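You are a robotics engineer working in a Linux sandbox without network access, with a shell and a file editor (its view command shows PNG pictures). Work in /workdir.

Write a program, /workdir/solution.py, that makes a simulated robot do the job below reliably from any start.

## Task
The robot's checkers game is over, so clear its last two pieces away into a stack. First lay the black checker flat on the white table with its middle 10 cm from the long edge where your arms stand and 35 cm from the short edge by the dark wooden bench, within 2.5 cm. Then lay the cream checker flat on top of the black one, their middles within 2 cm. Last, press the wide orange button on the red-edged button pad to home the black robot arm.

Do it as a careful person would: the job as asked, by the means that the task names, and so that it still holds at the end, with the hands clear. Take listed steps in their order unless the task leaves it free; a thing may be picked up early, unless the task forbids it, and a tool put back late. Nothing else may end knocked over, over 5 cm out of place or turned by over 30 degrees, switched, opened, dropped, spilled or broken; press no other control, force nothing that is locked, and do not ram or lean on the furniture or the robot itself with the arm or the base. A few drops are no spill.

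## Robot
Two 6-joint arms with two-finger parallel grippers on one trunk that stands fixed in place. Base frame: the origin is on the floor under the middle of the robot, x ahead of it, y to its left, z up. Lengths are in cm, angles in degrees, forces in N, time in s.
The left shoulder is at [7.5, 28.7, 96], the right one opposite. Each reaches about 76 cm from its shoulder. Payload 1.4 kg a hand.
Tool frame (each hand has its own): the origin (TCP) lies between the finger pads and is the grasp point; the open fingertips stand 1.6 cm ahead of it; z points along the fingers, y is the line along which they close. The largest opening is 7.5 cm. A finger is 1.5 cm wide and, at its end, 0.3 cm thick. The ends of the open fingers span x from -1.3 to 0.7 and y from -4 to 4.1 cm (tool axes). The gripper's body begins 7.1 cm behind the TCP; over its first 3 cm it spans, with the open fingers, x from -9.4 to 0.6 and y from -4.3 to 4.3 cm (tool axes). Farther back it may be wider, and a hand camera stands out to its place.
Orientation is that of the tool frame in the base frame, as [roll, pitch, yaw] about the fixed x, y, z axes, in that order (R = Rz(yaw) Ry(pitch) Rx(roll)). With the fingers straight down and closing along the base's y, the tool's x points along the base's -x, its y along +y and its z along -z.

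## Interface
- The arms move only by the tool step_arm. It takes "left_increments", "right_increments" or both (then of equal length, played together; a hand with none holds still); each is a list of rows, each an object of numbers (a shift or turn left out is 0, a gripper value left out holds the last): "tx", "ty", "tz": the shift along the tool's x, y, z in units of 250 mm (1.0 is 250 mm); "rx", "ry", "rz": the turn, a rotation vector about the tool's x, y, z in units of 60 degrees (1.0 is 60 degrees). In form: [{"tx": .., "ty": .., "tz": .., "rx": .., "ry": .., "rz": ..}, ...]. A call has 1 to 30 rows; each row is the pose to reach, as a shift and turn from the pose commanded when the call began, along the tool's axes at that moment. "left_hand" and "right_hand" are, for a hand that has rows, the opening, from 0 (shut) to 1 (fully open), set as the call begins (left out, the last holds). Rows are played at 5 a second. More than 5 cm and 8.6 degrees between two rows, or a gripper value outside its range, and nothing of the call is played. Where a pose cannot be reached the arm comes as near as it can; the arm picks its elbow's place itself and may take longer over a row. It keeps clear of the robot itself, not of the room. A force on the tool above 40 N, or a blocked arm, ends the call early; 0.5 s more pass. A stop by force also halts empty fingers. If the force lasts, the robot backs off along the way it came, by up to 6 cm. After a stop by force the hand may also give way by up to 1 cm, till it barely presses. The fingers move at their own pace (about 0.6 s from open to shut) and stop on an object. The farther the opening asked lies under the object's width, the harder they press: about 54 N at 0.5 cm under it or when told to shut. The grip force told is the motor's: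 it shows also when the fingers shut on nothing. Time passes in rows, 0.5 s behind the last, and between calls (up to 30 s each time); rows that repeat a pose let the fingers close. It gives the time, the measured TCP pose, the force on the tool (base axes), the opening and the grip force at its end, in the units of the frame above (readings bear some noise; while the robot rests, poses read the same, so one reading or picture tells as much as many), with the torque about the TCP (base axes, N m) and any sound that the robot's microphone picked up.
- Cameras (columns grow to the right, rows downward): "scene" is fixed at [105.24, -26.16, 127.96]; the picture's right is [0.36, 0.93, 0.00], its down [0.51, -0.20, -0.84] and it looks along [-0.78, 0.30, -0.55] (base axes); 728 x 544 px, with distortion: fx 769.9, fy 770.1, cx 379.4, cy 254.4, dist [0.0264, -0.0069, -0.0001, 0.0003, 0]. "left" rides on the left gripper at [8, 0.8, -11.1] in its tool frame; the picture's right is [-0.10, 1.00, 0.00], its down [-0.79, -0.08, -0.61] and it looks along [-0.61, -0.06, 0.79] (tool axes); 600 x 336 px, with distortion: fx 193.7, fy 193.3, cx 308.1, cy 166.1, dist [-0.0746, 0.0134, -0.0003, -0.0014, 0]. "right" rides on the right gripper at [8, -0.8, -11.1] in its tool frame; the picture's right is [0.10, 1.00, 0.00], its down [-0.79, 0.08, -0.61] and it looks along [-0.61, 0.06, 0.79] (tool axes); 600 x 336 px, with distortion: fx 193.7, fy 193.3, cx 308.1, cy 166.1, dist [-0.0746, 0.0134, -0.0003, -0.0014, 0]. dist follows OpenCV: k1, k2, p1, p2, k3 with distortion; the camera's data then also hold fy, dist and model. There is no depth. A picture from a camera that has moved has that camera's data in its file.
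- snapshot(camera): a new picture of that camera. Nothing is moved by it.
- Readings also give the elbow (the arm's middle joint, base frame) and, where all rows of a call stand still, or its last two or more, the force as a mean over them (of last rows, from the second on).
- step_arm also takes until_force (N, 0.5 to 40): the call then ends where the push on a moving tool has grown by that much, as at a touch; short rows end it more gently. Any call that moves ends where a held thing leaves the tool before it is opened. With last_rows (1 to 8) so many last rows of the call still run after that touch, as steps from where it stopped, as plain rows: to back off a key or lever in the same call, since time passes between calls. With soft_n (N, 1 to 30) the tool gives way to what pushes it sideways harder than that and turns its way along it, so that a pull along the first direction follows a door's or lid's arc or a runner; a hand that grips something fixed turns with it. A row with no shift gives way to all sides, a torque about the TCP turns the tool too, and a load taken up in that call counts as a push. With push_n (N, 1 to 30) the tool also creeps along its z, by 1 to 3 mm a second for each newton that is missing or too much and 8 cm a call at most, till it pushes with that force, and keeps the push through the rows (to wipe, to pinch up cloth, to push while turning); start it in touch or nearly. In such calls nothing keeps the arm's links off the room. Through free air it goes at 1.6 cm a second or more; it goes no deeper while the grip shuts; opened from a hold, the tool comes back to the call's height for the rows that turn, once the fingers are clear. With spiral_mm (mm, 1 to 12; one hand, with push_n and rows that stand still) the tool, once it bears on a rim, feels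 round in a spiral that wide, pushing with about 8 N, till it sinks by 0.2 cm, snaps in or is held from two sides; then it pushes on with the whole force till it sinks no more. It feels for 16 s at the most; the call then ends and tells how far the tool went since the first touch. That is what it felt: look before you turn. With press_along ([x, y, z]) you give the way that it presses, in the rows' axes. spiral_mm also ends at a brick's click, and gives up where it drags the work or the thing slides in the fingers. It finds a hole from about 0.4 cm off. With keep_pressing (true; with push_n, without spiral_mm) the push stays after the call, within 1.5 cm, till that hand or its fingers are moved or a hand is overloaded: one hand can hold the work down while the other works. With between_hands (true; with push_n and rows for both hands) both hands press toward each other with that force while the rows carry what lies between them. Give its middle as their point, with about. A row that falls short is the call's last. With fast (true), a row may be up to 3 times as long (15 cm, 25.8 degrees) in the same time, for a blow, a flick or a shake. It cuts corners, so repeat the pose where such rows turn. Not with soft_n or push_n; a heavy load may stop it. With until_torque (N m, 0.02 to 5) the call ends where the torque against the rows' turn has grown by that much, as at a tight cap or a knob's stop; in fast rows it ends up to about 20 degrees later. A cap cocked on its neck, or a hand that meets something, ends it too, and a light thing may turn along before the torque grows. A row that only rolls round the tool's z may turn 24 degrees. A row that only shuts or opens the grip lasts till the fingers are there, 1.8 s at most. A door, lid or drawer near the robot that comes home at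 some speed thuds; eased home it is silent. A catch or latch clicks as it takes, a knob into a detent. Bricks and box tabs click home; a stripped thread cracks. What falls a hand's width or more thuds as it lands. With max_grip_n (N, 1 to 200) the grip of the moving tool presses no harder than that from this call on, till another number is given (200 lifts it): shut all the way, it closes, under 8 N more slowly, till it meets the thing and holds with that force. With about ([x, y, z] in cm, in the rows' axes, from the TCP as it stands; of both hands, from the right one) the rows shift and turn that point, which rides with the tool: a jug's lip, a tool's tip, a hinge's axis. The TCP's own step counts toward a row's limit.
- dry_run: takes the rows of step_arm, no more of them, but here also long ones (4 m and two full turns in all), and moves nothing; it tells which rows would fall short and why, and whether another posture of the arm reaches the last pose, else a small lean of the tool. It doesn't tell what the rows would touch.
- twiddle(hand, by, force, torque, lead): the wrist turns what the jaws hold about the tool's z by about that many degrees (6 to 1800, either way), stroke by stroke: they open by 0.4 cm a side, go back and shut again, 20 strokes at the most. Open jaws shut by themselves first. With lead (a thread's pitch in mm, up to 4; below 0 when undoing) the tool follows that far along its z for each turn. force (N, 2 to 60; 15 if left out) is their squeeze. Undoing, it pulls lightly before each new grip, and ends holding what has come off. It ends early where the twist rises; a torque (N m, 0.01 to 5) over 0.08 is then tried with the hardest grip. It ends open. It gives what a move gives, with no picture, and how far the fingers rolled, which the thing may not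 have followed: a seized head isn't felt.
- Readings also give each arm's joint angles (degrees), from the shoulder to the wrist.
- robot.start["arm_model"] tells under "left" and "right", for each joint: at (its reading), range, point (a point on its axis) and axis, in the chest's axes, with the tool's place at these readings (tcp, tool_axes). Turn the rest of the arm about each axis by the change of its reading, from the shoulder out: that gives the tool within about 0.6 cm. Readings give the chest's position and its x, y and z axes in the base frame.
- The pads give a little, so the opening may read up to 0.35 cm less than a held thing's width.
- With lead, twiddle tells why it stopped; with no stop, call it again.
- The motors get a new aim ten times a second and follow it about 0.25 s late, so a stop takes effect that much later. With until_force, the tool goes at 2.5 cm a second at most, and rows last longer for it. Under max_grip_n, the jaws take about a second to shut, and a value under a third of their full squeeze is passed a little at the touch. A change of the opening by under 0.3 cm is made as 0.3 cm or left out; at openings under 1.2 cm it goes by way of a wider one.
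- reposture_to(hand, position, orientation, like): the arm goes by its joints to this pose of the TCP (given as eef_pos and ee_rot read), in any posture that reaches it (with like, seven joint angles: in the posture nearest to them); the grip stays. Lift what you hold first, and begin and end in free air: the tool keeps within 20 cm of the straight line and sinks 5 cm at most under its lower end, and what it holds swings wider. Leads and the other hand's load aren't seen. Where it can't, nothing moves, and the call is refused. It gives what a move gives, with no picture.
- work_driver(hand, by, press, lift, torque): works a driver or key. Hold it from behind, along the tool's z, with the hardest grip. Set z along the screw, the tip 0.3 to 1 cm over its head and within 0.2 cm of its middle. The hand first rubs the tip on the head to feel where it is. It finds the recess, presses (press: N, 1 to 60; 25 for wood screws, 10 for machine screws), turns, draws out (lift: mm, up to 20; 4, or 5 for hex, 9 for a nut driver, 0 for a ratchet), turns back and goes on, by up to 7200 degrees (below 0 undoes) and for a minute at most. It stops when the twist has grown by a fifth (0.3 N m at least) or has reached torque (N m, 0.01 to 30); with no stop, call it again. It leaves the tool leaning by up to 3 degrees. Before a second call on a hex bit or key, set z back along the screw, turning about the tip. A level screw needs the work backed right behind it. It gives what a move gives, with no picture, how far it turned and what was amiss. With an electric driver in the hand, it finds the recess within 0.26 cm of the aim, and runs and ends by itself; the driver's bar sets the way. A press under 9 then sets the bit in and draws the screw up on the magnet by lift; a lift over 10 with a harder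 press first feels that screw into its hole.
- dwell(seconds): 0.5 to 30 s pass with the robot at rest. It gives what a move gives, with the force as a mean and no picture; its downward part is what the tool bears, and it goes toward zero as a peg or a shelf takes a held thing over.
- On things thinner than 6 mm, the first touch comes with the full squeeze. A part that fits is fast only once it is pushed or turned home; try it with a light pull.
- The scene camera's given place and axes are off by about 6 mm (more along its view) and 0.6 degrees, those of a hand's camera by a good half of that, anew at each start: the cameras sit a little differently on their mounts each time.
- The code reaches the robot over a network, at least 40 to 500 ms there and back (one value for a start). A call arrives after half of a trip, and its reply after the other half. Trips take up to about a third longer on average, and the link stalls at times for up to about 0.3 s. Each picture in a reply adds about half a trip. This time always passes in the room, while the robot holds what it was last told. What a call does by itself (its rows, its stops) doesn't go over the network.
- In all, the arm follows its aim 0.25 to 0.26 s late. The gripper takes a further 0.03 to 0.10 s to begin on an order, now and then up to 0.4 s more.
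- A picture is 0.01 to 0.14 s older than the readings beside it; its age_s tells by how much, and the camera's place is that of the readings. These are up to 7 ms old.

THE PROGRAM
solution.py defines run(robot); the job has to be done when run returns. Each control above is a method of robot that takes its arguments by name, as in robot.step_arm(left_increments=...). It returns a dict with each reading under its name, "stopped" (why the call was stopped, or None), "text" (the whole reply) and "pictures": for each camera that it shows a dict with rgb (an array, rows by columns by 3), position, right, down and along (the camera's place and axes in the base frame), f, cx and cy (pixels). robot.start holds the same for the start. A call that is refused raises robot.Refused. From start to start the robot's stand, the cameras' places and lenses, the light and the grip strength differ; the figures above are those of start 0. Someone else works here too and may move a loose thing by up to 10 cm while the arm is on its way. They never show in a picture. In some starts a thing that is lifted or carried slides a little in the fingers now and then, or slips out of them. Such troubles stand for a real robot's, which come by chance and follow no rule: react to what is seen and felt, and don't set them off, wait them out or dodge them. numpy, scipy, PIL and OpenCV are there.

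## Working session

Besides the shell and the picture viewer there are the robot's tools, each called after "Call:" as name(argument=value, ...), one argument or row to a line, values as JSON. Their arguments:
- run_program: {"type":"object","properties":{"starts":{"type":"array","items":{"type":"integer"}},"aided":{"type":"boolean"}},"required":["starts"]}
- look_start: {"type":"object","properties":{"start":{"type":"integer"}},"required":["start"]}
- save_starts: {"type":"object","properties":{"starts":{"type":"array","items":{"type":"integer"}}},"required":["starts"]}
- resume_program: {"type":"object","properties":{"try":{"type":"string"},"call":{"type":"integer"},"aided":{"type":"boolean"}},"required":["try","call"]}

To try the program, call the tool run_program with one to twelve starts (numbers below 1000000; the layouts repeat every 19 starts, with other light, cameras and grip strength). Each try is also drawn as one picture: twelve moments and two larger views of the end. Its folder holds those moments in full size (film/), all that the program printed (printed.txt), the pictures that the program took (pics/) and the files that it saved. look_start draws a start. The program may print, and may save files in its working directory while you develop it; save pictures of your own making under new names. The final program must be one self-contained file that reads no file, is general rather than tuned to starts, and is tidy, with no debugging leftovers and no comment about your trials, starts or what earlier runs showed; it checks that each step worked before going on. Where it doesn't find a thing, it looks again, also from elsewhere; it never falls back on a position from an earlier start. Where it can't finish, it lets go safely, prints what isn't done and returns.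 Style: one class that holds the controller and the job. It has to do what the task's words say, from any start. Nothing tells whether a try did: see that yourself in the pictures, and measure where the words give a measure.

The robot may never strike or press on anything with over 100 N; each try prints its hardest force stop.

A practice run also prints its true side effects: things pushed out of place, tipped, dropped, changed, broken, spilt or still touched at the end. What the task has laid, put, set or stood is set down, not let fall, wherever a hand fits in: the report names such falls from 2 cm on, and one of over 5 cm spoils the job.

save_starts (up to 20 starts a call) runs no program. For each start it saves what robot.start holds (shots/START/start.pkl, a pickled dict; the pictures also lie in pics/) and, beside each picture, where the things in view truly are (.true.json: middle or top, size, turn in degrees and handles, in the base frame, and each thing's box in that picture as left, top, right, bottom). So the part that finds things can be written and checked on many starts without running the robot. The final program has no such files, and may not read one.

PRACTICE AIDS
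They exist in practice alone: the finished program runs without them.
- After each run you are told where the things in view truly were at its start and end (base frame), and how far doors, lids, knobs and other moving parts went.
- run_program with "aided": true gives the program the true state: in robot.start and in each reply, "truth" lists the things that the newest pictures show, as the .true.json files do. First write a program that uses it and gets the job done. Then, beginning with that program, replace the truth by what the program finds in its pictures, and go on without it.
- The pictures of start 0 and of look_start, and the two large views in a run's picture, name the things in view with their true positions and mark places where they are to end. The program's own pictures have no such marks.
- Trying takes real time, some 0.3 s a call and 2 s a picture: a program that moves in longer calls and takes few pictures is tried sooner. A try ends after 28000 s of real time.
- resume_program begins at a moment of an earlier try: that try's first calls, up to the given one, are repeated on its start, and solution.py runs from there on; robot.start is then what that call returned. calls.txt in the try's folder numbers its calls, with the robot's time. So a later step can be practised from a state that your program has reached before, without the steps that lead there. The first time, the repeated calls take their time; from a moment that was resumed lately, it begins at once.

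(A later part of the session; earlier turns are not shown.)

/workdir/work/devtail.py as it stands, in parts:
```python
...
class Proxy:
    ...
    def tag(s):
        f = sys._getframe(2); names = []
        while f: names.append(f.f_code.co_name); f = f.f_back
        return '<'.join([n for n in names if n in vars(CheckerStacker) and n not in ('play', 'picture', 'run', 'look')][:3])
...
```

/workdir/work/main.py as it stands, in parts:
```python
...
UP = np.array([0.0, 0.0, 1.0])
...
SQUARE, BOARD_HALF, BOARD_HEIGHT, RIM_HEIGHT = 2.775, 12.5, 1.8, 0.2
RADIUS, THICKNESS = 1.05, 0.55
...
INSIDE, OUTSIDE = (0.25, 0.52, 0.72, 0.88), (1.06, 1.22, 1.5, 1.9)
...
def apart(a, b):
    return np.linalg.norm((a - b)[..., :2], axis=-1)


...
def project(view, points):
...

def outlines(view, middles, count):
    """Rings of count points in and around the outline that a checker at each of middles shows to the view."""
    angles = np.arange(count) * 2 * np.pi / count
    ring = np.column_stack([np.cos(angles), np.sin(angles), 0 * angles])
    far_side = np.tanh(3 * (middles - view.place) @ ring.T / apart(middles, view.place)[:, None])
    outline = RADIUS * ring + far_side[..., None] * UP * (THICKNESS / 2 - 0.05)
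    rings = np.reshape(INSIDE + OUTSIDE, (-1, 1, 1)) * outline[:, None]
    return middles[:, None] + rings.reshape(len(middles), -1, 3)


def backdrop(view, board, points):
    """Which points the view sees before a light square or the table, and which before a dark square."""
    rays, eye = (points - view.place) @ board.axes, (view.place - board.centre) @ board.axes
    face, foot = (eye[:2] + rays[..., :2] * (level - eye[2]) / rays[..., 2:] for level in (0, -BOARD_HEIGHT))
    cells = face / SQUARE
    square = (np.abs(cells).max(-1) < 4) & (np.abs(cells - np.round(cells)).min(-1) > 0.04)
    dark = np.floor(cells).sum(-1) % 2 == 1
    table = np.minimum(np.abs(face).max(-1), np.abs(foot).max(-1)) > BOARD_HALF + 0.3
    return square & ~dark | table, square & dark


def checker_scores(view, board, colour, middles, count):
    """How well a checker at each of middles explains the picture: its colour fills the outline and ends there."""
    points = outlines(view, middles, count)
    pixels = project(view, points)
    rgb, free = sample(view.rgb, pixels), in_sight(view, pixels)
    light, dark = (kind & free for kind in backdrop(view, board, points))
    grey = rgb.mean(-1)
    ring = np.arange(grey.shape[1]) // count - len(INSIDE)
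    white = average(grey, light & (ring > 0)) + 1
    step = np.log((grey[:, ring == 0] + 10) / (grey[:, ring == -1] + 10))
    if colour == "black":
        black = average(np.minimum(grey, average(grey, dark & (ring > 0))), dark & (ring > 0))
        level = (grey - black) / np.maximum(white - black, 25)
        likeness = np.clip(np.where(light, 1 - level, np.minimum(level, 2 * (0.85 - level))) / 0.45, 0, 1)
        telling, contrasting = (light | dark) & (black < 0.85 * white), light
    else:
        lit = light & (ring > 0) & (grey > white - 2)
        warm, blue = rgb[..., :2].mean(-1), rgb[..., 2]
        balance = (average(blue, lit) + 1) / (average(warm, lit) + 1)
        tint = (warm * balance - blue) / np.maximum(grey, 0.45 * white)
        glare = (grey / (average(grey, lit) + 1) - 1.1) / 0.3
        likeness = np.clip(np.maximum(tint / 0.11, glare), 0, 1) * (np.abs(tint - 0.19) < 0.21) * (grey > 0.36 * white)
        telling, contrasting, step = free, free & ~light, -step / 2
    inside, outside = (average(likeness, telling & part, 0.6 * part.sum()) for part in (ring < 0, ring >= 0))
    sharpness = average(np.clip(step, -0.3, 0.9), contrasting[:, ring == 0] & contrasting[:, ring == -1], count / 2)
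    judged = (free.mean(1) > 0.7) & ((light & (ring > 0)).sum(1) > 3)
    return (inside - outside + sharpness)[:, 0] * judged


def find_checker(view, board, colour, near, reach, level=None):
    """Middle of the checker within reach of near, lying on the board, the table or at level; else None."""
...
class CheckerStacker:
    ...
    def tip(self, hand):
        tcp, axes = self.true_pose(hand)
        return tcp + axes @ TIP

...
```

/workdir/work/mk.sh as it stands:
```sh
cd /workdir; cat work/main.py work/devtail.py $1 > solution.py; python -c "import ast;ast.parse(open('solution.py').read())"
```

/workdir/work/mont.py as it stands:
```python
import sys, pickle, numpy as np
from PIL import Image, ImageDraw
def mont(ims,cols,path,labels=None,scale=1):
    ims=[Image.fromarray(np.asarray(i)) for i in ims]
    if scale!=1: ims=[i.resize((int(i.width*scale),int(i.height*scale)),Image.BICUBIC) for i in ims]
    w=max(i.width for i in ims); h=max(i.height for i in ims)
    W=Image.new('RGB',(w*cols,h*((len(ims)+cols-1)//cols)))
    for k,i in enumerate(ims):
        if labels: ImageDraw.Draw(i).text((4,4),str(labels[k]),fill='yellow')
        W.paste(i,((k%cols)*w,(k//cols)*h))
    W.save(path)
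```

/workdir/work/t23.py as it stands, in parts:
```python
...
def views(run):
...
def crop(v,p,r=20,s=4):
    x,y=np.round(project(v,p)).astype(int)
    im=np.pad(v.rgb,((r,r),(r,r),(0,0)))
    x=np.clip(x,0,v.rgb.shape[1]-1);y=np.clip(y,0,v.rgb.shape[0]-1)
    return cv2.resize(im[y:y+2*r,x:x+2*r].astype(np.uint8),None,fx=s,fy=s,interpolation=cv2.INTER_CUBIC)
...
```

View /tmp/m.png

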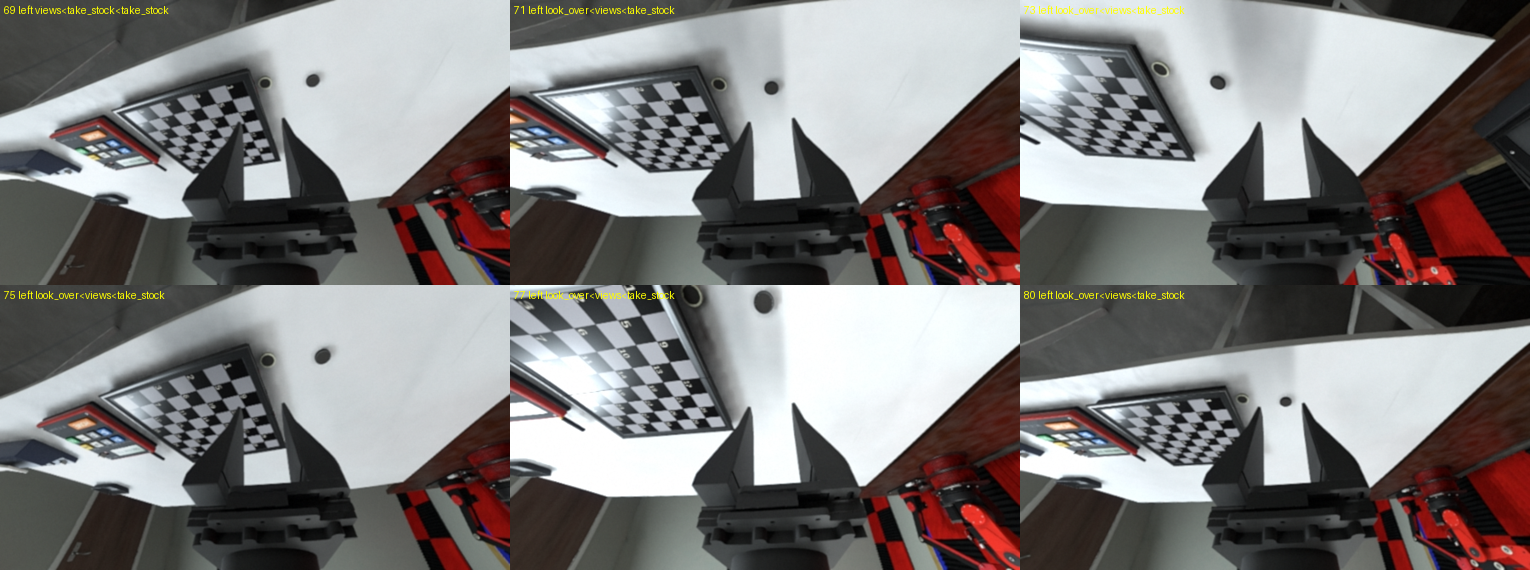

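```bash
cd /workdir && cut -c1-170 runs/014_start114/out.txt | sed 's/  */ /g' | head -130
```

```text
 [2] look scene 382 [-0.31 -1.14 -0.38] [ 0.81 -0.22 0. ] [60.1 -1.8 76.1]t0 [57.3 3.7 76.1]t0 ('BOARD', array([67.41, -6.2 , 75.02]), np.float64(-0.23501082836087756
 [6] look left 238 [ 0.18 -0.19 -0.18] [ 0.4 -1.98 -0.8 ] [-6.9 4.2 0.3]t0 [-9.7 9.7 0.3]t0 
MOUNT left [-0.39 0.11 0.57]
GOAL [-6.95 21.7 -1.52]
 [7] look scene - [-0.31 -1.14 -0.38] [ 0.81 -0.22 0. ] [-6.9 4.2 0.3]t0 [-9.7 9.7 0.3]t0 
 [8] look left 234 [ 0.19 -0.2 -0.23] [ 0.38 -2.01 -0.8 ] [-6.9 4.2 0.3]t0 [-9.7 9.7 0.3]t0 
STOCK {'cream': array([-9.52, 9.71, 0.28]), 'black': array([-6.8 , 4.17, 0.28])}
PICK left black 0 40 0
 [10] look left 236 [ 0.15 -0.01 -0.51] [ 0.18 -1.9 -0.34] [-6.9 4.2 0.3]t0 [-9.7 9.7 0.3]t0 
 there True [-6.88 4.21 0.28]
 [12] look left 197 [ 0.16 -0.02 -0.57] [ 0.01 -1.85 -0.37] [-6.9 4.2 0.3]t0 [-9.7 9.7 0.3]t0 
 there True [-6.88 4.17 0.28]
 nudge 0.65 [-0.05 0.12 0.09] 1.6
 nudge 0.25 [-0.07 0.09 0.07] 1.8
 nudge 0.1 [0.1 0.09 0.28] 2.6
 nudge 0.1 [0.1 0.08 0.27] 1.5
 nudge 0.1 [0.05 0.04 0.16] 2.8
 rest [-6.67 4.18 0.23] 3.59 0.1
 [19] look left 114 [ 0.12 -0.05 -0.61] [-0.03 -1.85 -0.56] [-6.9 4.2 0.3]t0 [-9.7 9.7 0.3]t0 
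 rest [-6.71 4.16 0.14] 2.0 16.4
PICKED 2.0 [ 0.15 0. -0.13] [-6.74 4.11 2.6 ]
CARRIED 2.0 [-6.73 10.89 2.59]
 rest [-6.84 10.9 2.51] 2.6 0.0
 rest [-6.83 10.96 2.51] 0.0 12.9
DROP black [-6.82 10.86] [-6.9 4.2 0.3]t0 [-9.7 9.7 0.3]t0
 rest [-6.86 10.91 2.51] 3.59 0.1
 [27] look scene - [-0.31 -1.14 -0.38] [ 0.81 -0.22 0. ] [-7.1 10.9 0.4]t7 [-9.8 9.7 0.3]t0 ('BOARD', array([67.36, -6.35, 75.02]), np.float64(0.14599242263722184))
 [28] look left 249 [ 0. -0.16 -0.37] [ 0.27 -1.83 -0.57] [-7.1 10.9 0.4]t7 [-9.8 9.7 0.3]t0 
STOCK {'cream': array([-9.59, 9.74, 0.28]), 'black': array([-6.91, 10.83, 0.28])}
PICK left black 0 34 0
 [30] look left 187 [ 0.01 -0.13 -0.39] [ 0.28 -1.87 -0.55] [-7.1 10.9 0.4]t7 [-9.8 9.7 0.3]t0 
 there True [-6.87 10.87 0.28]
 [32] look left 167 [-0.03 -0.2 -0.41] [ 0.22 -1.9 -0.6 ] [-7.1 10.9 0.4]t7 [-9.8 9.7 0.3]t0 
 there True [-6.87 10.79 0.28]
 nudge 0.65 [-0.16 -0.05 -0.11] 1.9
 nudge 0.25 [ 0.04 -0.01 0.25] 1.4
 nudge 0.1 [ 0.18 -0.03 0.37] 2.5
 nudge 0.1 [ 0.2 -0.04 0.38] 3.3
 nudge 0.1 [ 0.19 -0.06 0.37] 3.4
 rest [-6.56 10.6 0.61] 3.59 0.1
 [39] look left 130 [-0.02 -0.12 -0.47] [ 0.22 -1.86 -0.37] [-7.1 10.9 0.4]t7 [-9.8 9.7 0.3]t0 
 nudge 1.56 [-0.33 -0.05 -0.79] -1.8
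 nudge 0.65 [-0.02 -0.03 0.01] 0.8
 nudge 0.25 [ 0.11 -0.02 0.36] 1.4
 nudge 0.1 [ 0.07 -0.02 0.32] 2.6
 nudge 0.1 [ 0.13 -0.03 0.3 ] 1.0
 nudge 0.1 [ 0.13 -0.01 0.33] 2.0
 rest [-6.66 10.7 0.46] 3.59 0.0
 [47] look left 133 [-0.04 -0.1 -0.46] [ 0.22 -1.86 -0.38] [-7.1 10.8 0.4]t7 [-9.8 9.7 0.3]t0 
 rest [-6.57 10.75 0.59] 0.0 0.0
MISSED 0.0 None [-6.57 10.75 0.59]
 rest [-6.57 10.74 0.6 ] 3.59 0.1
 [51] look left 220 [ 0.09 -0.18 -0.44] [ 0.2 -1.86 -0.59] [-7.7 10.9 0.4]t8 [-9.8 9.7 0.3]t0 
 [53] look left 213 [ 0.09 -0.1 -0.39] [ 0.27 -1.96 -0.38] [-7.7 10.9 0.4]t8 [-9.8 9.7 0.3]t0 
STOCK {'cream': array([-9.48, 9.72, 0.28]), 'black': array([-7.54, 10.87, 0.28])}
PICK left black 15 34 0.12
 [55] look left 234 [ 0.12 -0.12 -0.44] [ 0.13 -1.88 -0.47] [-7.7 10.9 0.4]t8 [-9.8 9.7 0.3]t0 
 there True [-7.58 10.87 0.28]
 [57] look left 182 [-0.05 -0.37 -0.43] [ 0.02 -1.9 -0.69] [-7.7 10.9 0.4]t8 [-9.8 9.7 0.3]t0 
 there True [-7.5 10.87 0.28]
 nudge 0.53 [-0.15 -0.13 -0. ] 1.2
 nudge 0.13 [-0.08 -0.11 0.22] 0.5
 nudge -0.02 [-0.05 -0.07 0.24] 1.8
 nudge -0.02 [-0.04 -0.07 0.23] 1.6
 nudge -0.02 [ 0.04 -0.03 0.21] 3.5
 rest [-7.36 10.82 0.29] 3.59 0.6
 [64] look left 144 [ 0. -0.35 -0.54] [ 0.07 -1.87 -0.63] [-7.7 10.9 0.4]t8 [-9.8 9.7 0.3]t0 
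 rest [-7.19 11.07 0.36] 1.9 15.6
PICKED 1.9 [0.27 0. 0.08] [-7.37 10.82 2.92]
STOP stopped in row 11 (left hand): the held thing left the tool; the commanded pose is now the measured one
SLIPPED 0.0 [-6.86 21.66 2.65]
 rest [-6.86 21.66 2.65] 3.59 0.1
 [71] look left 186 [ 0.41 0.62 -0.29] [ 0.39 -1.85 -1.4 ] [-10.2 22.09 -1.5 ]t0 [-9.9 9.49 0.3 ]t0 
 [73] look left 236 [ 0.68 0.57 -0.35] [ 0.26 -1.68 -1.79] [-10.2 22.09 -1.5 ]t0 [-9.9 9.49 0.3 ]t0 
STOCK {'cream': array([-9.52, 9.64, 0.28]), 'black': array([-9.72, 22.41, -1.52])}
PICK left black 0 25 -0.15
 [75] look left 184 [ 0.6 0.48 -0.57] [ 0.07 -1.97 -1.49] [-10.2 22.09 -1.5 ]t0 [-9.9 9.49 0.3 ]t0 
 there True [-9.68 22.2 -1.52]
 [77] look left 107 [ 0.61 0.23 -0.56] [-0.09 -2.14 -1.51] [-10.2 22.09 -1.5 ]t0 [-9.9 9.49 0.3 ]t0 
 there True [-9.81 22.16 -1.52]
 nudge -1.0 [ 0.01 -0.12 0.09] 2.3
 nudge -1.4 [ 0.04 -0.12 0.1 ] 0.9
 nudge -1.55 [ 0.09 -0.12 0.14] 1.9
 nudge -1.55 [-0.09 -0.07 -0.14] 1.9
 rest [-9.98 22.04 -1.67] 3.59 0.0
 [83] look left - [ 0.61 0.23 -0.56] [-0.09 -2.14 -1.51] [-10.2 22.09 -1.5 ]t0 [-9.9 9.49 0.3 ]t0 
 rest [-9.94 22.12 -1.65] 2.0 16.0
PICKED 2.0 [-0.12 -0. -0.13] [-9.82 21.95 2.99]
CARRIED 2.0 [-7.06 21.64 2.96]
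 [87] look left 206 [ 0.3 0.36 -0.33] [ 0.18 -1.78 -1.59] [-7.4 21.39 3.1 ]t1 [-9.9 9.49 0.3 ]t0 
 nudge -1.1 [ 0.07 -0.25 -0.08] -0.3
 nudge -1.5 [-0.05 -0.13 0.05] 1.7
 nudge -1.65 [-0.05 -0.12 0.19] 3.0
 nudge -1.65 [-0.04 -0.11 0.19] 2.8
 nudge -1.65 [-0.04 -0.11 0.19] 2.2
 rest [-7.07 21.65 -1.39] 2.0 15.9
 rest [-7.1 21.57 -1.4 ] 3.59 0.0
 [98] look left 233 [ 0.76 0.45 -0.43] [ 0.18 -1.73 -1.82] [-7. 21.39 -1.5 ]t0 [-9.9 9.49 0.3 ]t0 
 [100] look left 199 [ 0.22 0.5 -0.4 ] [ 0.17 -1.86 -1.17] [-7. 21.39 -1.5 ]t0 [-9.9 9.49 0.3 ]t0 
STOCK {'cream': array([-9.48, 9.64, 0.28]), 'black': array([-6.57, 21.64, -1.52])}
PICK left cream 0 31 0
 [102] look left 208 [ 0.39 0.51 -0.6 ] [-0.07 -1.98 -1.24] [-7. 21.39 -1.5 ]t0 [-9.9 9.49 0.3 ]t0 
 there True [-9.4 9.6 0.28]
 [104] look left 132 [ 0.2 0.56 -0.46] [ 0.13 -1.94 -0.94] [-7. 21.39 -1.5 ]t0 [-9.9 9.49 0.3 ]t0 
 there True [-9.32 9.43 0.28]
 nudge 0.65 [-0.2 0.06 0.13] 1.2
 nudge 0.25 [-0.04 0.05 0.34] 1.7
 nudge 0.1 [-0.05 0.07 0.19] 0.5
 nudge 0.1 [-0.05 0.06 0.14] 2.2
 nudge 0.1 [0.09 0.06 0.12] 1.3
 rest [-9.15 9.45 0.29] 3.59 0.1
 [111] look left 95 [ 0.12 0.58 -0.49] [ 0.16 -1.89 -0.91] [-7. 21.39 -1.5 ]t0 [-9.9 9.49 0.3 ]t0 
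 rest [-9.12 9.4 0.24] 0.0 39.9
MISSED 0.0 None [-9.12 9.4 0.24]
 rest [-9.1 9.39 0.24] 3.59 0.0
 [116] look left 240 [ 1.25 0.36 -0.39] [ 0.22 -1.75 -2.13] [-6.7 21.29 -1.5 ]t0 [-10.3 9.39 0.3 ]t0 
 [118] look left 199 [ 0.7 0.46 -0.37] [ 0.21 -1.8 -1.62] [-6.7 21.29 -1.5 ]t0 [-10.3 9.39 0.3 ]t0 
STOCK {'cream': array([-9.8 , 9.47, 0.28]), 'black': array([-6.07, 21.51, -1.52])}
PICK left cream 0 29 0
 [120] look left 204 [ 0.81 0.38 -0.61] [-0.2 -2. -1.73] [-6.7 21.29 -1.5 ]t0 [-10.3 9.39 0.3 ]t0 
 there True [-9.72 9.56 0.28]
 [122] look left 121 [ 0.48 0.24 -0.47] [ 0.08 -1.93 -1.54] [-6.7 21.29 -1.5 ]t0 [-10.3 9.39 0.3 ]t0 
 there True [-9.64 9.51 0.28]
 nudge 0.65 [-0.01 -0.13 -0.05] 0.6
 nudge 0.25 [-0.01 -0.11 0.12] 1.1
 nudge 0.1 [ 0.05 -0.14 0.2 ] 1.7
 nudge 0.1 [ 0.04 -0.11 0.15] 1.7
 nudge 0.1 [ 0.04 -0.12 0.13] 1.8
 rest [-9.68 9.29 0.24] 3.59 0.1
 [129] look left 108 [ 0.51 0.36 -0.47] [ 0.16 -1.87 -1.47] [-6.7 21.29 -1.5 ]t0 [-10.3 9.39 0.3 ]t0 
```

```bash
cd /workdir && cut -c1-150 runs/014_start114/out.txt | sed 's/  */ /g' | sed -n 131,330p | grep -v nudge | head -150; cat > work/t28.py <<'E'
import sys; sys.path.insert(0,'work')
from t23 import *
run='runs/'+sys.argv[1]; ids=[int(a) for a in sys.argv[2:]]
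ims=[];lab=[]
for v in views(run):
    if v.i in ids:
        im=cv2.resize(v.rgb[10:190,190:430].astype(np.uint8),None,fx=2,fy=2,interpolation=cv2.INTER_CUBIC)
        for i in range(9):
            for j in range(9):
                p=project(v,v.board.centre+v.board.axes@[(i-4)*SQUARE,(j-4)*SQUARE,0]); p=(p-[190,10]+.5)*2-.5
                if np.abs(p).max()<2000: cv2.circle(im,tuple(np.round(p).astype(int).tolist()),1,(255,0,0),-1)
        ims.append(im); lab.append(f'{v.i} {v.tag}')
mont(ims,3,'/tmp/m.png',lab)
E
python work/t28.py 014_start114 100 102 104 111 120 122 129 
```

```text
 rest [-9.56 9.39 0.27] 0.0 41.8
MISSED 0.0 None [-9.56 9.39 0.27]
 rest [-9.55 9.38 0.28] 3.59 0.1
 [134] look left 252 [ 1.25 0.05 -0.36] [ 0.23 -1.73 -1.88] [-6.5 20.99 -1.5 ]t0 [-10.9 9.09 0.3 ]t0 
 [136] look left 200 [ 0.76 0.1 -0.38] [ 0.18 -1.78 -1.32] [-6.5 20.99 -1.5 ]t0 [-10.9 9.09 0.3 ]t0 
STOCK {'cream': array([-10.52, 9.18, 0.28]), 'black': array([-6.01, 21.22, -1.52])}
PICK left cream 0 27 0.12
 [138] look left 192 [ 0.96 0.12 -0.59] [-0.08 -1.96 -1.43] [-6.5 20.99 -1.5 ]t0 [-10.9 9.09 0.3 ]t0 
 there True [-10.4 9.3 0.28]
 [140] look left 111 [ 0.75 0.22 -0.47] [ 0.14 -1.88 -0.99] [-6.5 20.99 -1.5 ]t0 [-10.9 9.09 0.3 ]t0 
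 there True [-10.48 9.26 0.28]
 rest [-10.42 9.28 0.32] 3.59 0.0
 [147] look left 77 [ 0.71 0.22 -0.51] [ 0.2 -1.85 -0.94] [-6.5 20.99 -1.5 ]t0 [-10.9 9.09 0.3 ]t0 
 rest [-10.39 9.37 0.28] 1.92 16.1
PICKED 1.92 [0.03 0. 0. ] [-10.54 9.28 2.85]
CARRIED 1.92 [-9.7 11.7 2.81]
 rest [-9.86 11.7 2.83] 2.63 0.0
 rest [-9.89 11.63 2.74] 0.0 4.1
DROP cream [-9.62 11.69] [-6.5 20.99 -1.5 ]t0 [-10.9 9.09 0.3 ]t0
 rest [-9.87 11.65 2.76] 3.59 0.1
 [156] look left 230 [ 1.22 0.1 -0.31] [ 0.25 -1.75 -1.84] [-6.5 20.99 -1.5 ]t0 [-10.3 10.39 0.3 ]t0 
 [158] look left 222 [ 0.77 0.07 -0.38] [ 0.19 -1.86 -1.27] [-6.5 20.99 -1.5 ]t0 [-10.3 10.39 0.3 ]t0 
STOCK {'cream': array([-9.93, 10.46, 0.28]), 'black': array([-6.03, 21.22, -1.52])}
PICK left cream 0 27 -0.15
 [160] look left 161 [ 0.86 0.16 -0.47] [ 0.13 -1.88 -1.17] [-6.5 20.99 -1.5 ]t0 [-10.3 10.39 0.3 ]t0 
 there True [-9.81 10.46 0.28]
 [162] look left 150 [ 0.83 0.21 -0.46] [ 0.07 -1.83 -1.25] [-6.5 20.99 -1.5 ]t0 [-10.3 10.39 0.3 ]t0 
 there True [-9.85 10.42 0.28]
 rest [-9.7 10.49 0.54] 3.59 0.1
 [169] look left 108 [ 0.75 0.19 -0.51] [ 0.1 -1.85 -1.02] [-6.5 20.99 -1.5 ]t0 [-10.3 10.39 0.3 ]t0 
 rest [-9.69 10.53 0.41] 0.0 40.4
MISSED 0.0 None [-9.69 10.53 0.41]
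 rest [-9.68 10.39 0.5 ] 3.59 0.1
 [174] look left 237 [ 1.18 -0.19 -0.32] [ 0.24 -1.75 -1.45] [-6.3 20.79 -1.5 ]t0 [-10.8 10.49 0.3 ]t0 
 [176] look left 219 [ 0.88 -0.16 -0.39] [ 0.15 -1.81 -0.93] [-6.3 20.79 -1.5 ]t0 [-10.8 10.49 0.3 ]t0 
STOCK {'cream': array([-10.44, 10.58, 0.28]), 'black': array([-6.01, 20.97, -1.52])}
PICK left cream 0 26 0.24
 [178] look left 162 [ 0.92 -0.03 -0.51] [ 0.19 -1.74 -0.89] [-6.3 20.79 -1.5 ]t0 [-10.8 10.49 0.3 ]t0 
 there True [-10.36 10.54 0.28]
 [180] look left 130 [ 0.88 -0.05 -0.45] [ 0.14 -1.91 -0.82] [-6.3 20.79 -1.5 ]t0 [-10.8 10.49 0.3 ]t0 
 there True [-10.36 10.5 0.28]
 rest [-10.3 10.43 0.57] 3.59 0.0
 [187] look left 103 [ 0.85 -0.08 -0.52] [ 0.15 -1.86 -0.79] [-6.3 20.79 -1.5 ]t0 [-10.8 10.49 0.3 ]t0 
 rest [-10.27 10.44 0.49] 3.59 0.1
 [195] look left 100 [ 0.78 -0.17 -0.46] [ 0.16 -1.86 -0.76] [-6.3 20.79 -1.5 ]t0 [-10.8 10.49 0.3 ]t0 
 rest [-10.15 10.33 0.57] 0.0 41.3
MISSED 0.0 None [-10.15 10.33 0.57]
 rest [-10.21 10.31 0.5 ] 3.59 0.1
 [200] look left 218 [ 1.45 -0.59 -0.32] [ 0.28 -1.83 -1.76] [-5.8 20.38 -1.5 ]t0 [-11. 10.38 0.3 ]t0 
 [202] look left 221 [ 1.65 -0.7 -0.33] [ 0.3 -1.67 -2.06] [-5.8 20.38 -1.5 ]t0 [-11. 10.38 0.3 ]t0 
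STOCK {'cream': array([-10.56, 10.62, 0.28]), 'black': array([-5.28, 20.68, -1.52])}
PICK left black 0 26 0.24
 [204] look left 199 [ 1.79 -0.29 -0.39] [ 0.27 -1.78 -1.71] [-5.8 20.38 -1.5 ]t0 [-11. 10.38 0.3 ]t0 
 there True [-5.28 20.64 -1.52]
 [206] look left 138 [ 1.63 -0.18 -0.34] [ 0.26 -1.89 -1.53] [-5.8 20.38 -1.5 ]t0 [-11. 10.38 0.3 ]t0 
 there True [-5.32 20.77 -1.52]
 rest [-5.63 20.82 -1.42] 3.59 0.2
 [213] look left - [ 1.63 -0.18 -0.34] [ 0.26 -1.89 -1.53] [-5.8 20.38 -1.5 ]t0 [-11. 10.38 0.3 ]t0 
 rest [-5.42 20.76 -1.43] 3.59 0.0
 [221] look left 90 [ 1.63 -0.18 -0.34] [ 0.26 -1.89 -1.53] [-5.8 20.38 -1.5 ]t0 [-11. 10.38 0.3 ]t0 ('BOARD', array([70.11, -3.32, 75.02]), np
 rest [-8.2 17.63 -1.44] 2.0 16.0
PICKED 2.0 [-0.1 -0. 0.09] [-8.13 17.82 2.64]
CARRIED 2.0 [-9.87 18.82 2.79]
 [225] look left 215 [ 1.63 -0.18 -0.34] [ 0.26 -1.89 -1.53] [-7.6 21.08 2.7 ]t1 [-11. 10.38 0.3 ]t0 ('BOARD', array([67.46, -5.81, 75.02]), n
 rest [-7.18 21.27 -1.26] 2.0 15.8
 rest [-7.2 21.26 -1.25] 3.59 0.0
 [235] look left 206 [ 1.57 0.11 -0.36] [ 0.24 -1.83 -1.05] [-7.5 21.08 -1.5 ]t0 [-11. 10.38 0.3 ]t0 
 [237] look left 231 [ 1.53 -0.16 -0.31] [ 0.32 -1.67 -1.42] [-7.5 21.08 -1.5 ]t0 [-11. 10.38 0.3 ]t0 
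STOCK {'cream': array([-10.68, 10.47, 0.28]), 'black': array([-7.21, 21.42, -1.52])}
PICK left cream 0 24 0
 [239] look left 168 [ 1.58 0.08 -0.4 ] [ 0.16 -1.95 -1.05] [-7.5 21.08 -1.5 ]t0 [-11. 10.38 0.3 ]t0 
 there True [-10.55 10.47 0.28]
 [241] look left 138 [ 1.56 0.12 -0.47] [ 0.06 -1.9 -0.92] [-7.5 21.08 -1.5 ]t0 [-11. 10.38 0.3 ]t0 
 there True [-10.63 10.47 0.28]
 rest [-10.68 10.51 0.57] 3.59 0.0
 [248] look left 115 [ 1.52 0.17 -0.51] [ 0.13 -1.84 -0.88] [-7.5 21.08 -1.5 ]t0 [-11. 10.38 0.3 ]t0 
 rest [-10.58 10.58 0.49] 3.59 0.1
 [256] look left 116 [ 1.51 0.12 -0.53] [ 0.09 -1.81 -0.96] [-7.5 21.08 -1.5 ]t0 [-11. 10.38 0.3 ]t0 
 rest [-10.57 10.57 0.45] 1.9 15.8
PICKED 1.9 [0. 0. 0.17] [-10.66 10.43 3.1 ]
CARRIED 1.9 [-7.2 21.53 3.07]
 [260] look left 209 [ 1.5 -0.12 -0.38] [ 0.23 -1.79 -1.26] [-7.5 21.09 -1.5 ]t0 [-7.7 21.09 3. ]t0 
 there True [-7.25 21.3 -1.52]
 rest [-7.14 21.22 -0.66] 1.9 16.3
 rest [-7.19 21.18 -0.7 ] 3.59 0.0
 [271] look left 229 [ 1.45 -0.29 -0.31] [ 0.31 -1.69 -1.34] [-7.5 21.09 -1.5 ]t0 [-7.6 21.09 -1. ]t0 
 [272] look scene - [-0.31 -1.14 -0.38] [ 0.81 -0.22 0. ] [-7.5 21.09 -1.5 ]t0 [-7.6 21.09 -1. ]t0 ('BOARD', array([66.2 , -5.76, 75.02]), np.fl
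STOCK {'cream': array([-6.45, 21.03, -0.97]), 'black': array([-5.99, 21.25, -1.52])}
 [279] look right 208 [ 0.13 -0.02 -0.92] [-0.22 0.51 3.93] [-7.5 21.09 -1.5 ]t0 [-7.6 21.09 -1. ]t0 
MOUNT right [-0.34 -0.1 -0.1 ]
 [280] look scene - [-0.31 -1.14 -0.38] [ 0.81 -0.22 0. ] [-7.5 21.09 -1.5 ]t0 [-7.6 21.09 -1. ]t0 
 [282] look right 354 [ 0.07 -0.43 -0.87] [-0.9 0.98 3.88] [-7.5 21.09 -1.5 ]t0 [-7.6 21.09 -1. ]t0 
 [284] look right 304 [ 0.05 -0.52 -0.84] [-1.06 0.94 3.75] [-7.5 21.09 -1.5 ]t0 [-7.6 21.09 -1. ]t0 
HEARD click
PRESSED [ -8.4 -20.9 1.05]
 [291] look scene - [-0.31 -1.14 -0.38] [ 0.81 -0.22 0. ] [-7.5 21.09 -1.5 ]t0 [-7.6 21.09 -1. ]t0 
 [292] look left - [ 1.45 -0.29 -0.31] [ 0.31 -1.69 -1.34] [-7.5 21.09 -1.5 ]t0 [-7.6 21.09 -1. ]t0 
STOCK {'cream': array([-7.37, 21.04, -0.97]), 'black': array([-5.99, 21.25, -1.52])}
 [293] look scene - [-0.31 -1.14 -0.38] [ 0.81 -0.22 0. ] [-7.5 21.09 -1.5 ]t0 [-7.6 21.09 -1. ]t0 
 [294] look left - [ 1.45 -0.29 -0.31] [ 0.31 -1.69 -1.34] [-7.5 21.09 -1.5 ]t0 [-7.6 21.09 -1. ]t0 
STOCK {'cream': array([-7.37, 21.05, -0.97]), 'black': array([-5.99, 21.25, -1.52])}
PICK left cream 0 22 0
 [296] look left 184 [ 0.25 0.04 -0.33] [ 0.15 -1.79 -0.61] [-7.5 21.09 -1.5 ]t0 [-7.6 21.09 -1. ]t0 
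 there True [-7.04 21.09 -1.52]
 [298] look left 134 [ 0.17 -0.17 -0.43] [ 0.11 -1.84 -0.75] [-7.5 21.09 -1.5 ]t0 [-7.6 21.09 -1. ]t0 
 there True [-6.96 20.97 -1.52]
 rest [-7.07 20.84 -1.48] 3.59 0.0
 [305] look left 117 [-0.02 0.1 -0.38] [ 0.31 -1.84 -0.38] [-7.5 21.09 -1.5 ]t0 [-7.6 21.09 -1. ]t0 
 rest [-7.27 21.14 -1.4 ] 1.92 16.2
PICKED 1.92 [-0.34 0. 0.12] [-7.02 20.9 3.1 ]
CARRIED 1.92 [-6.39 21.1 3.31]
 [309] look left 225 [ 0.06 -0.23 -0.41] [ 0.2 -1.81 -0.8 ] [-7.6 20.89 -1.5 ]t0 [-6.9 20.79 3.8 ]t0 
 there False [-7.57 21. -1.52]
CARRIED 1.92 [-10.27 27.44 2.85]
 rest [-10.17 27.2 -1.37] 1.92 16.3
 rest [-10.21 27.17 -1.4 ] 3.64 0.0
 [318] look scene - [-0.31 -1.14 -0.38] [ 0.81 -0.22 0. ] [-7.6 20.89 -1.5 ]t0 [-10.7 27.39 -1.5 ]t0 
 [319] look left 223 [ 0.3 -0.04 -0.39] [ 0.28 -1.96 -0.66] [-7.6 20.89 -1.5 ]t0 [-10.7 27.39 -1.5 ]t0 
STOCK {'cream': array([-10.49, 27.52, -1.52]), 'black': array([-7.55, 20.96, -1.52])}
PICK left black 0 25 0
 [321] look left 207 [ 0.22 0.02 -0.41] [ 0.22 -1.96 -0.57] [-7.6 20.89 -1.5 ]t0 [-10.7 27.39 -1.5 ]t0 
 there True [-7.51 20.96 -1.52]
 [323] look left 114 [ 0.27 -0.24 -0.48] [ 0. -2.09 -0.96] [-9.6 14.29 -1.5 ]t0 [-10.7 27.39 -1.5 ]t0 
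 there False [-7.51 20.96 -1.52]
MISSED 3.64 None [-7.57 20.79 -0.33]
 [325] look scene - [-0.31 -1.14 -0.38] [ 0.81 -0.22 0. ] [-9.6 14.29 -1.5 ]t0 [-10.7 27.39 -1.5 ]t0 
 [326] look left 202 [ 0.21 -0.18 -0.42] [ 0.3 -2.05 -0.78] [-9.6 14.29 -1.5 ]t0 [-10.7 27.39 -1.5 ]t0 
STOCK {'cream': array([-10.53, 27.52, -1.52]), 'black': array([-9.45, 14.33, -1.52])}
PICK left black -60 37 0
 [328] look left 159 [ 0.4 -0.17 -0.69] [ 0.28 -2.01 -0.77] [-9.6 14.29 -1.5 ]t0 [-10.7 27.39 -1.5 ]t0 
 there True [-9.45 14.29 -1.52]
 [330] look left - [ 0.4 -0.17 -0.69] [ 0.28 -2.01 -0.77] [-9.6 14.29 -1.5 ]t0 [-10.7 27.39 -1.5 ]t0 
 there True [-9.62 14.08 -1.52]
```

View /tmp/m.png

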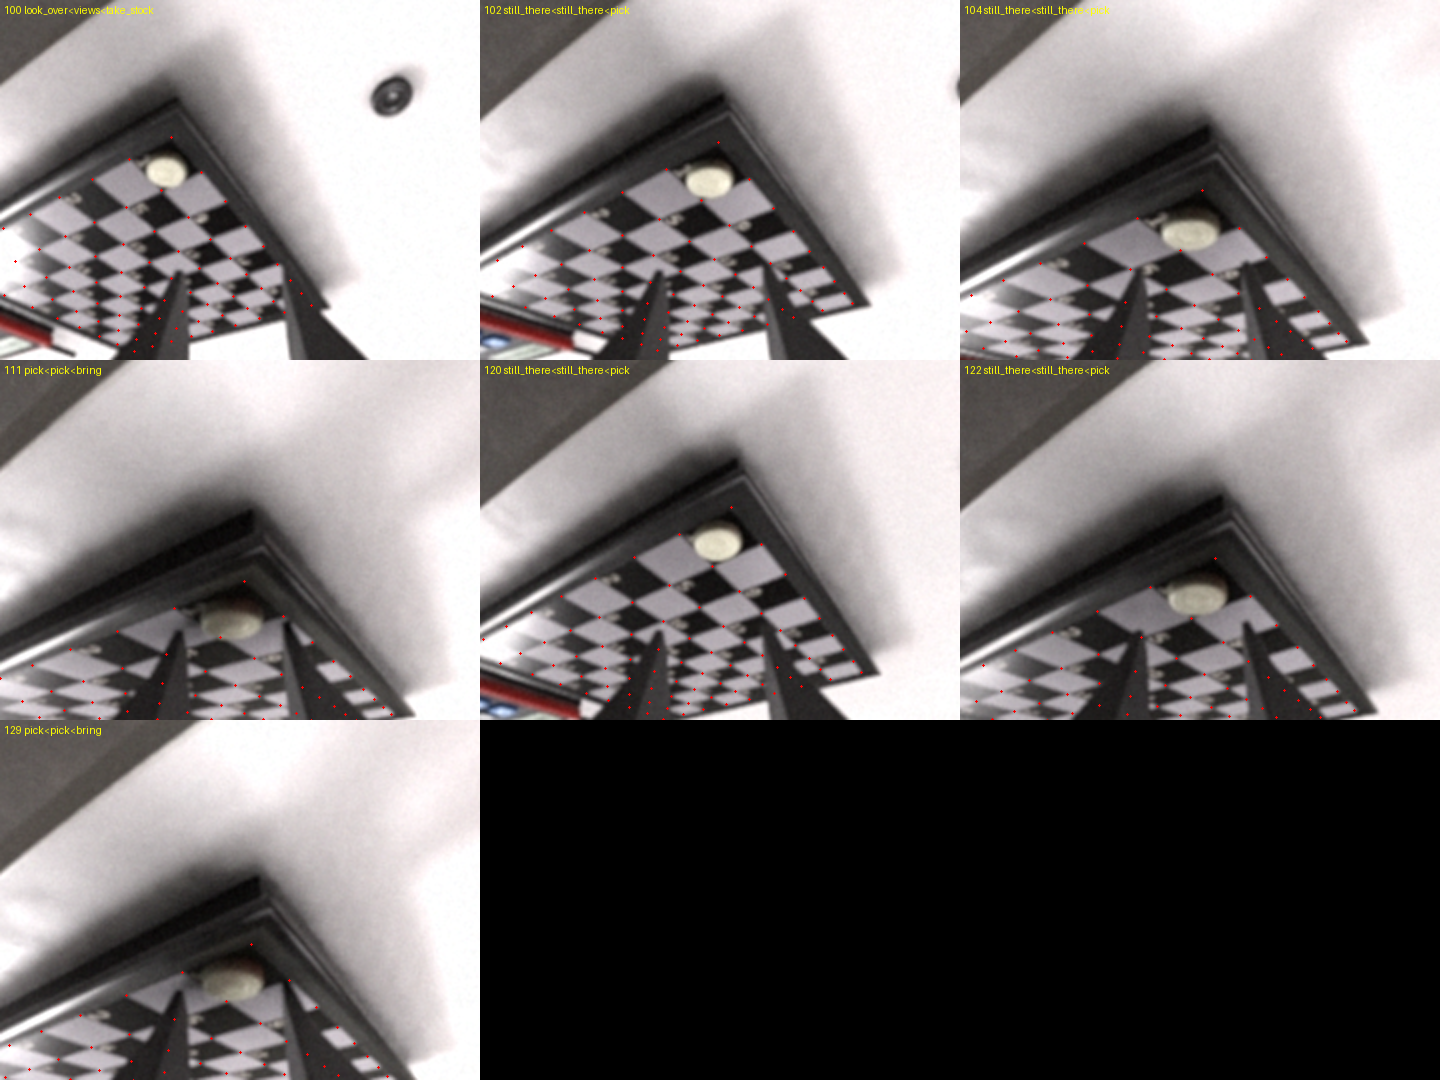

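```bash
cd /workdir && cat > work/t29.py <<'E'
import glob,re,numpy as np
np.set_printoptions(precision=2,suppress=True,linewidth=200)
T={'black':np.array([-6.94,4.16]),'cream':np.array([-9.71,9.71])}
num=lambda s:[float(x) for x in re.findall(r'-?\d+\.?\d*',s)]
for f in sorted(glob.glob('runs/01[1-9]_*/out.txt'))+sorted(glob.glob('runs/02*/out.txt')):
    L=open(f).read().split('\n'); seen=set(); row=f[5:17]
    for i,l in enumerate(L):
        if l.startswith('PICK '):
            c=l.split()[2]
            if c in seen: continue
            seen.add(c); th=[]; tip=None
            for m in L[i+1:]:
                if m.startswith('  there'): th.append(np.array(num(m)[:2])-T[c])
                if m.startswith('   rest'): tip=num(m)
                if m.startswith(('PICKED','MISSED')): break
            if th and np.abs(th[0]).max()<.8 and tip: row+=f' | {c} t{l.split()[4]} {th[0]} {th[-1]} tip {np.r_[np.array(tip[:2])-T[c],tip[2]]} w{tip[3]}'
    print(re.sub(' +',' ',row))
E
python work/t29.py
```

```text
011_start101 | black t32 [-0.02 -0.03] [-0.06 -0.03] tip [-0.01 0.19 0.24] w2.01 | cream t22 [ 0.05 -0.13] [-0.16 -0.13] tip [-0.33 -0.19 0.2 ] w1.98
011_start102 | black t22 [0.1 0.05] [0.02 0.05] tip [-0.04 0.06 0.13] w1.99 | cream t15 [0.17 0.02] [0.21 0.18] tip [0. 0.24 0.27] w1.99
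011_start103 | black t45 [-0.02 0.01] [-0.06 -0.03] tip [ 0.31 -0.04 0.12] w2.0 | cream t36 [ 0.12 -0.06] [ 0.2 -0.35] tip [ 0.36 -0.35 0.22] w1.97
011_start104
011_start105
011_start106
011_start107 | black t16 [0.02 0.09] [0.06 0.05] tip [-0.13 0.2 0.16] w2.01
011_start108 | black t21 [-0.02 -0.03] [-0.02 -0.03] tip [-0.09 0. 0.14] w2.01 | cream t15 [ 0.08 -0.13] [-0.05 -0.09] tip [-0.17 0.05 0.19] w2.0
012_start103 | black t45 [-0.04 -0.03] [-0.08 -0.03] tip [-0.06 -0.06 0.13] w2.0 | cream t36 [ 0.04 -0.06] [ 0.13 -0.31] tip [ 0.34 -0.24 0.11] w1.97
012_start104 | black t30 [-0.02 0.03] [-0.02 -0.05] tip [-0.1 0.19 0.15] w2.0 | cream t15 [ 0.1 -0.04] [0.02 0.04] tip [-0.28 0.09 0.21] w2.0
012_start105 | black t48 [-0.06 -0.07] [-0.1 -0.07] tip [ 0.05 -0.29 0.17] w1.98 | cream t36 [ 0.33 -0.2 ] [ 0.37 -0.41] tip [ 0.52 -0.32 0.24] w1.88
012_start106 | black t19 [0.02 0.09] [0.02 0.09] tip [-0.1 0.08 0.11] w2.01
012_start109 | black t26 [0.02 0.03] [-0.06 -0.01] tip [0. 0.03 0.18] w1.98 | cream t18 [ 0.11 -0.06] [-0.06 -0.06] tip [-0.3 0.09 0.2 ] w1.98
013_start110 | black t36 [0. 0.01] [ 0. -0.03] tip [0.14 0.01 0.11] w2.01 | cream t25 [0.15 0.03] [ 0.19 -0.13] tip [ 0.29 -0.23 0.17] w1.94
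013_start111 | black t31 [-0.02 0.03] [-0.02 -0.01] tip [-0.02 -0.02 0.18] w2.01
013_start112 | black t22 [0.04 0.07] [0. 0.03] tip [0.05 0.17 0.18] w1.99
013_start113 | black t45 [-0.08 -0.04] [ 0.04 -0.04] tip [ 0.49 -0.06 0.19] w1.98
013_start114 | black t40 [0.1 0.05] [0.06 0.01] tip [ 0.19 -0.11 0.27] w1.98
013_start115 | black t15 [-0.02 0. ] [-0.06 0. ] tip [-0.24 0.07 0.18] w2.02 | cream t15 [0.19 0.02] [ 0.03 -0.06] tip [-0.16 0.14 0.47] w2.0
014_start111 | black t31 [-0.06 0.03] [-0.02 -0.01] tip [-0.15 0.08 0.16] w2.01 | cream t23 [ 0.01 -0.06] [-0.03 -0.06] tip [-0.07 -0.18 0.16] w2.01
014_start112 | black t23 [0.02 0.05] [-0.02 0.05] tip [-0.02 0.14 0.17] w1.99 | cream t15 [ 0.66 -0.72] [ 0.58 -0.72] tip [ 0.24 -0.8 0.44] w1.99
014_start113 | black t45 [-0.08 -0.04] [-0.16 0. ] tip [0.21 0.15 0.18] w1.99 | cream t37 [ 0.28 -0.33] [ 0.16 -0.38] tip [ 0.24 -0.43 0.11] w1.98
014_start114 | black t40 [0.06 0.05] [0.06 0.01] tip [0.23 0. 0.14] w2.0 | cream t31 [ 0.31 -0.11] [ 0.39 -0.28] tip [ 0.59 -0.31 0.24] w0.0
014_start115 | black t15 [ 0. -0.02] [-0.04 -0.02] tip [-0.07 0.09 0.23] w2.02 | cream t15 [ 0.14 -0.08] [ 0.06 -0.08] tip [-0.22 0.02 0.36] w2.0
```

```bash
cd /workdir && cat > work/t30.py <<'E'
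import sys; sys.path.insert(0,'work')
from t23 import *
ims=[];lab=[]
for v in views('runs/014_start115'):
    if v.i>=69:
        t=v.board.centre+[-9.0,14.0,-1.52]
        ims.append(crop(v,t,20,6)); lab.append(f'{v.i} {v.cam}')
mont(ims,5,'/tmp/m.png',lab)
E
python work/t30.py
```

```text
(no output)
```

View /tmp/m.png

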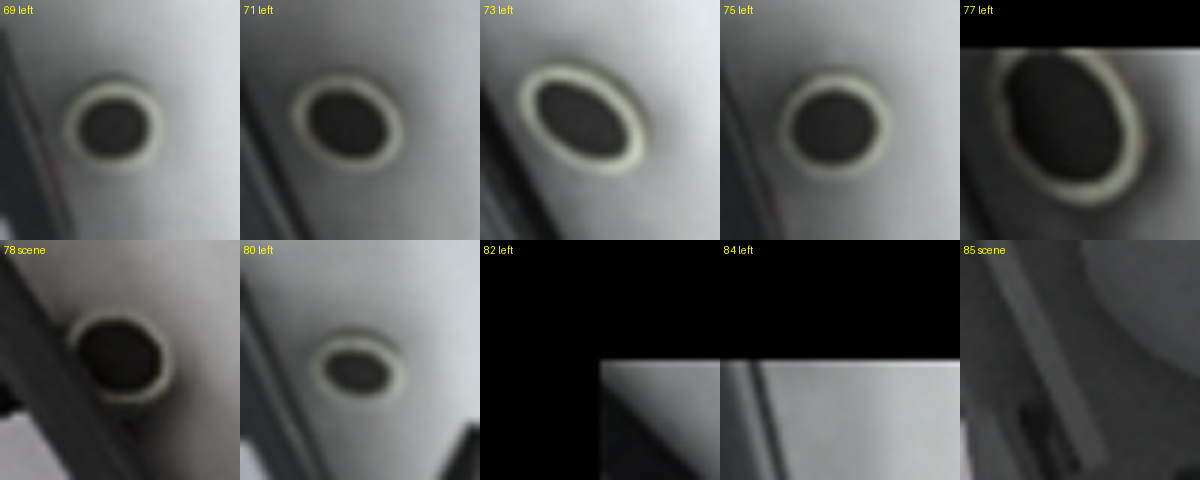

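```bash
cd /workdir && cp work/main.py work/main_v3.py && python - <<'E'
s=open('work/main.py').read()
old=s[s.index('def outlines('):s.index('def backdrop(')]
new='''def outlines(view, middles, count, top_only=False):
    """Rings of count points in and around the outline that a checker at each of middles shows to the view."""
    angles = np.arange(count) * 2 * np.pi / count
    ring = np.column_stack([np.cos(angles), np.sin(angles), 0 * angles])
    far_side = np.tanh(3 * (middles - view.place) @ ring.T / apart(middles, view.place)[:, None])
    sizes, top = np.reshape(INSIDE + OUTSIDE, (-1, 1, 1)), UP * (THICKNESS / 2 - 0.05)
    rings = sizes * (RADIUS * ring + far_side[:, None, :, None] * top)
    if top_only:
        rings = np.where(sizes < 1, sizes * RADIUS * ring + top, rings)
    return middles[:, None] + rings.reshape(len(middles), -1, 3)


'''
s=s.replace(old,new)
s=s.replace('points = outlines(view, middles, count)\n    pixels','points = outlines(view, middles, count, top_only=colour == "cream")\n    pixels')
open('work/main.py','w').write(s)
E
cat > work/t31.py <<'E'
import sys; sys.path.insert(0,'work')
from t23 import *
import main_v3, importlib
mods=[importlib.import_module(m) for m in sys.argv[1:]]
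def one(run):
    out=[]; L=open(run+'/out.txt').read().split('\n')
    for v in views(run):
        t=v.board.centre+v.board.axes@[-9.71,9.71,THICKNESS/2]
        if apart(t,v.truth['cream'])>0.9 or abs(t[2]-v.truth['cream'][2])>.2: break
        if v.tag.startswith('pick') and apart(v.place,t)<30 and any(o['near'] for o in out[-2:]) : break
        if v.tag.startswith('pick') or v.tag.startswith('bring') or not v.fitted: continue
        ps=[m.find_checker(v,v.board,'cream',t,2) for m in mods]
        d=(t-v.place)*[1,1,0]; d/=np.linalg.norm(d)
        mid=np.abs(project(v,t)[0]-308)<25 and v.tag.startswith('still')
        out.append(dict(near=mid,cam=v.cam,id=f'{run[5:8]}.{run[14:]}.{v.i}',el=np.degrees(np.arcsin((v.place-t)[2]/np.linalg.norm(v.place-t))),
            e=[np.array([np.nan]*2) if p is None else np.array([(p-t)@d,(p-t)@np.cross(UP,d)]) for p in ps],
            s=[m.checker_scores(v,v.board,'cream',(t if p is None else p)[None],40)[0] for m,p in zip(mods,ps)]))
    return out
if __name__=='__main__':
    runs=[r for r in sorted(glob.glob('runs/01[1-9]_*')) if os.path.getsize(r+'/out.txt')>1000]
    with Pool(2) as P: res=sum(P.map(one,runs,1),[])
    for r in res:
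        if r['near']: print(r['id'],round(r['el']),*r['e'],np.array(r['s']))
    for name,f in (('near',lambda r:r['near']),('scene',lambda r:r['cam']=='scene'),('other',lambda r:r['cam']!='scene' and not r['near'])):
        for k in range(len(mods)):
            e=np.array([r['e'][k] for r in res if f(r)]); s=np.array([r['s'][k] for r in res if f(r)])
            print(name,k,len(e),'none',np.isnan(e[:,0]).sum(),'mean',np.nanmean(e,0),'sd',np.nanstd(e,0),'score p10/50',np.percentile(s,[10,50]))
E
python work/t31.py main_v3 main
```

```text
011.101.29 47 [0.25 0.05] [0.11 0.04] [1.25 1.45]
011.101.31 41 [-0.01  0.04] [0. 0.] [1.17 1.43]
011.102.34 51 [0.1  0.16] [0.07 0.19] [1.14 1.3 ]
011.102.36 47 [0.19 0.24] [0.07 0.26] [1.15 1.36]
011.103.9 41 [0.16 0.14] [ 0.11 -0.03] [1.32 1.52]
011.108.9 59 [ 0.05 -0.03] [ 0.05 -0.03] [1.47 1.57]
012.103.37 37 [0.4  0.09] [ 0.06 -0.01] [1.15 1.47]
012.103.39 28 [ 0.47 -0.01] [ 0.06 -0.01] [1.04 1.48]
012.104.10 51 [0.08 0.02] [0.08 0.02] [1.4  1.56]
012.105.36 36 [0.42 0.11] [0.17 0.05] [1.09 1.4 ]
012.105.38 29 [0.63 0.01] [0.14 0.03] [0.96 1.38]
012.106.33 66 [0. 0.] [0. 0.] [1.69 1.71]
012.106.38 79 [nan nan] [nan nan] [-0. -0.]
012.106.40 83 [nan nan] [nan nan] [-0. -0.]
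012.109.32 49 [0.16 0.01] [0.08 0.02] [1.28 1.43]
012.109.34 44 [-0.03 -0.05] [-0.03 -0.05] [1.28 1.49]
013.110.54 45 [0.18 0.12] [0.09 0.09] [1.21 1.4 ]
013.110.56 39 [ 0.13 -0.07] [-0.03  0.07] [1.11 1.37]
013.112.10 60 [0.12 0.05] [0.11 0.05] [1.44 1.51]
013.114.51 42 [0.26 0.14] [0.1  0.02] [1.11 1.35]
013.115.63 52 [0.11 0.08] [0.1  0.08] [1.21 1.34]
013.115.65 48 [-0.02 -0.05] [-0.02 -0.05] [1.22 1.36]
014.111.50 46 [ 0.05 -0.03] [ 0.05 -0.03] [1.36 1.62]
014.111.52 39 [0. 0.] [-0.04 -0.01] [1.28 1.58]
014.112.10 60 [0.12 0.05] [0.11 0.05] [1.44 1.53]
014.113.53 37 [0.46 0.08] [0.1  0.07] [1.1  1.49]
014.113.55 27 [ 0.37 -0.09] [ 0.21 -0.01] [0.94 1.46]
014.114.55 43 [0.11 0.17] [0.03 0.15] [1.13 1.37]
014.114.57 33 [0.05 0.11] [ 0.01 -0.04] [1.07 1.42]
014.115.52 52 [0.11 0.08] [0.01 0.09] [1.19 1.32]
014.115.54 48 [0.12 0.04] [-0.02 -0.05] [1.22 1.36]
near 0 31 none 2 mean [0.17 0.05] sd [0.17 0.08] score p10/50 [0.96 1.19]
near 1 31 none 2 mean [0.06 0.03] sd [0.06 0.07] score p10/50 [1.32 1.43]
scene 0 60 none 0 mean [ 0.   -0.01] sd [0.08 0.07] score p10/50 [1.09 1.3 ]
scene 1 60 none 0 mean [-0.06  0.02] sd [0.07 0.08] score p10/50 [1.21 1.41]
other 0 134 none 4 mean [0.18 0.07] sd [0.12 0.06] score p10/50 [0.98 1.14]
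other 1 134 none 4 mean [0.08 0.05] sd [0.07 0.06] score p10/50 [1.21 1.39]
```

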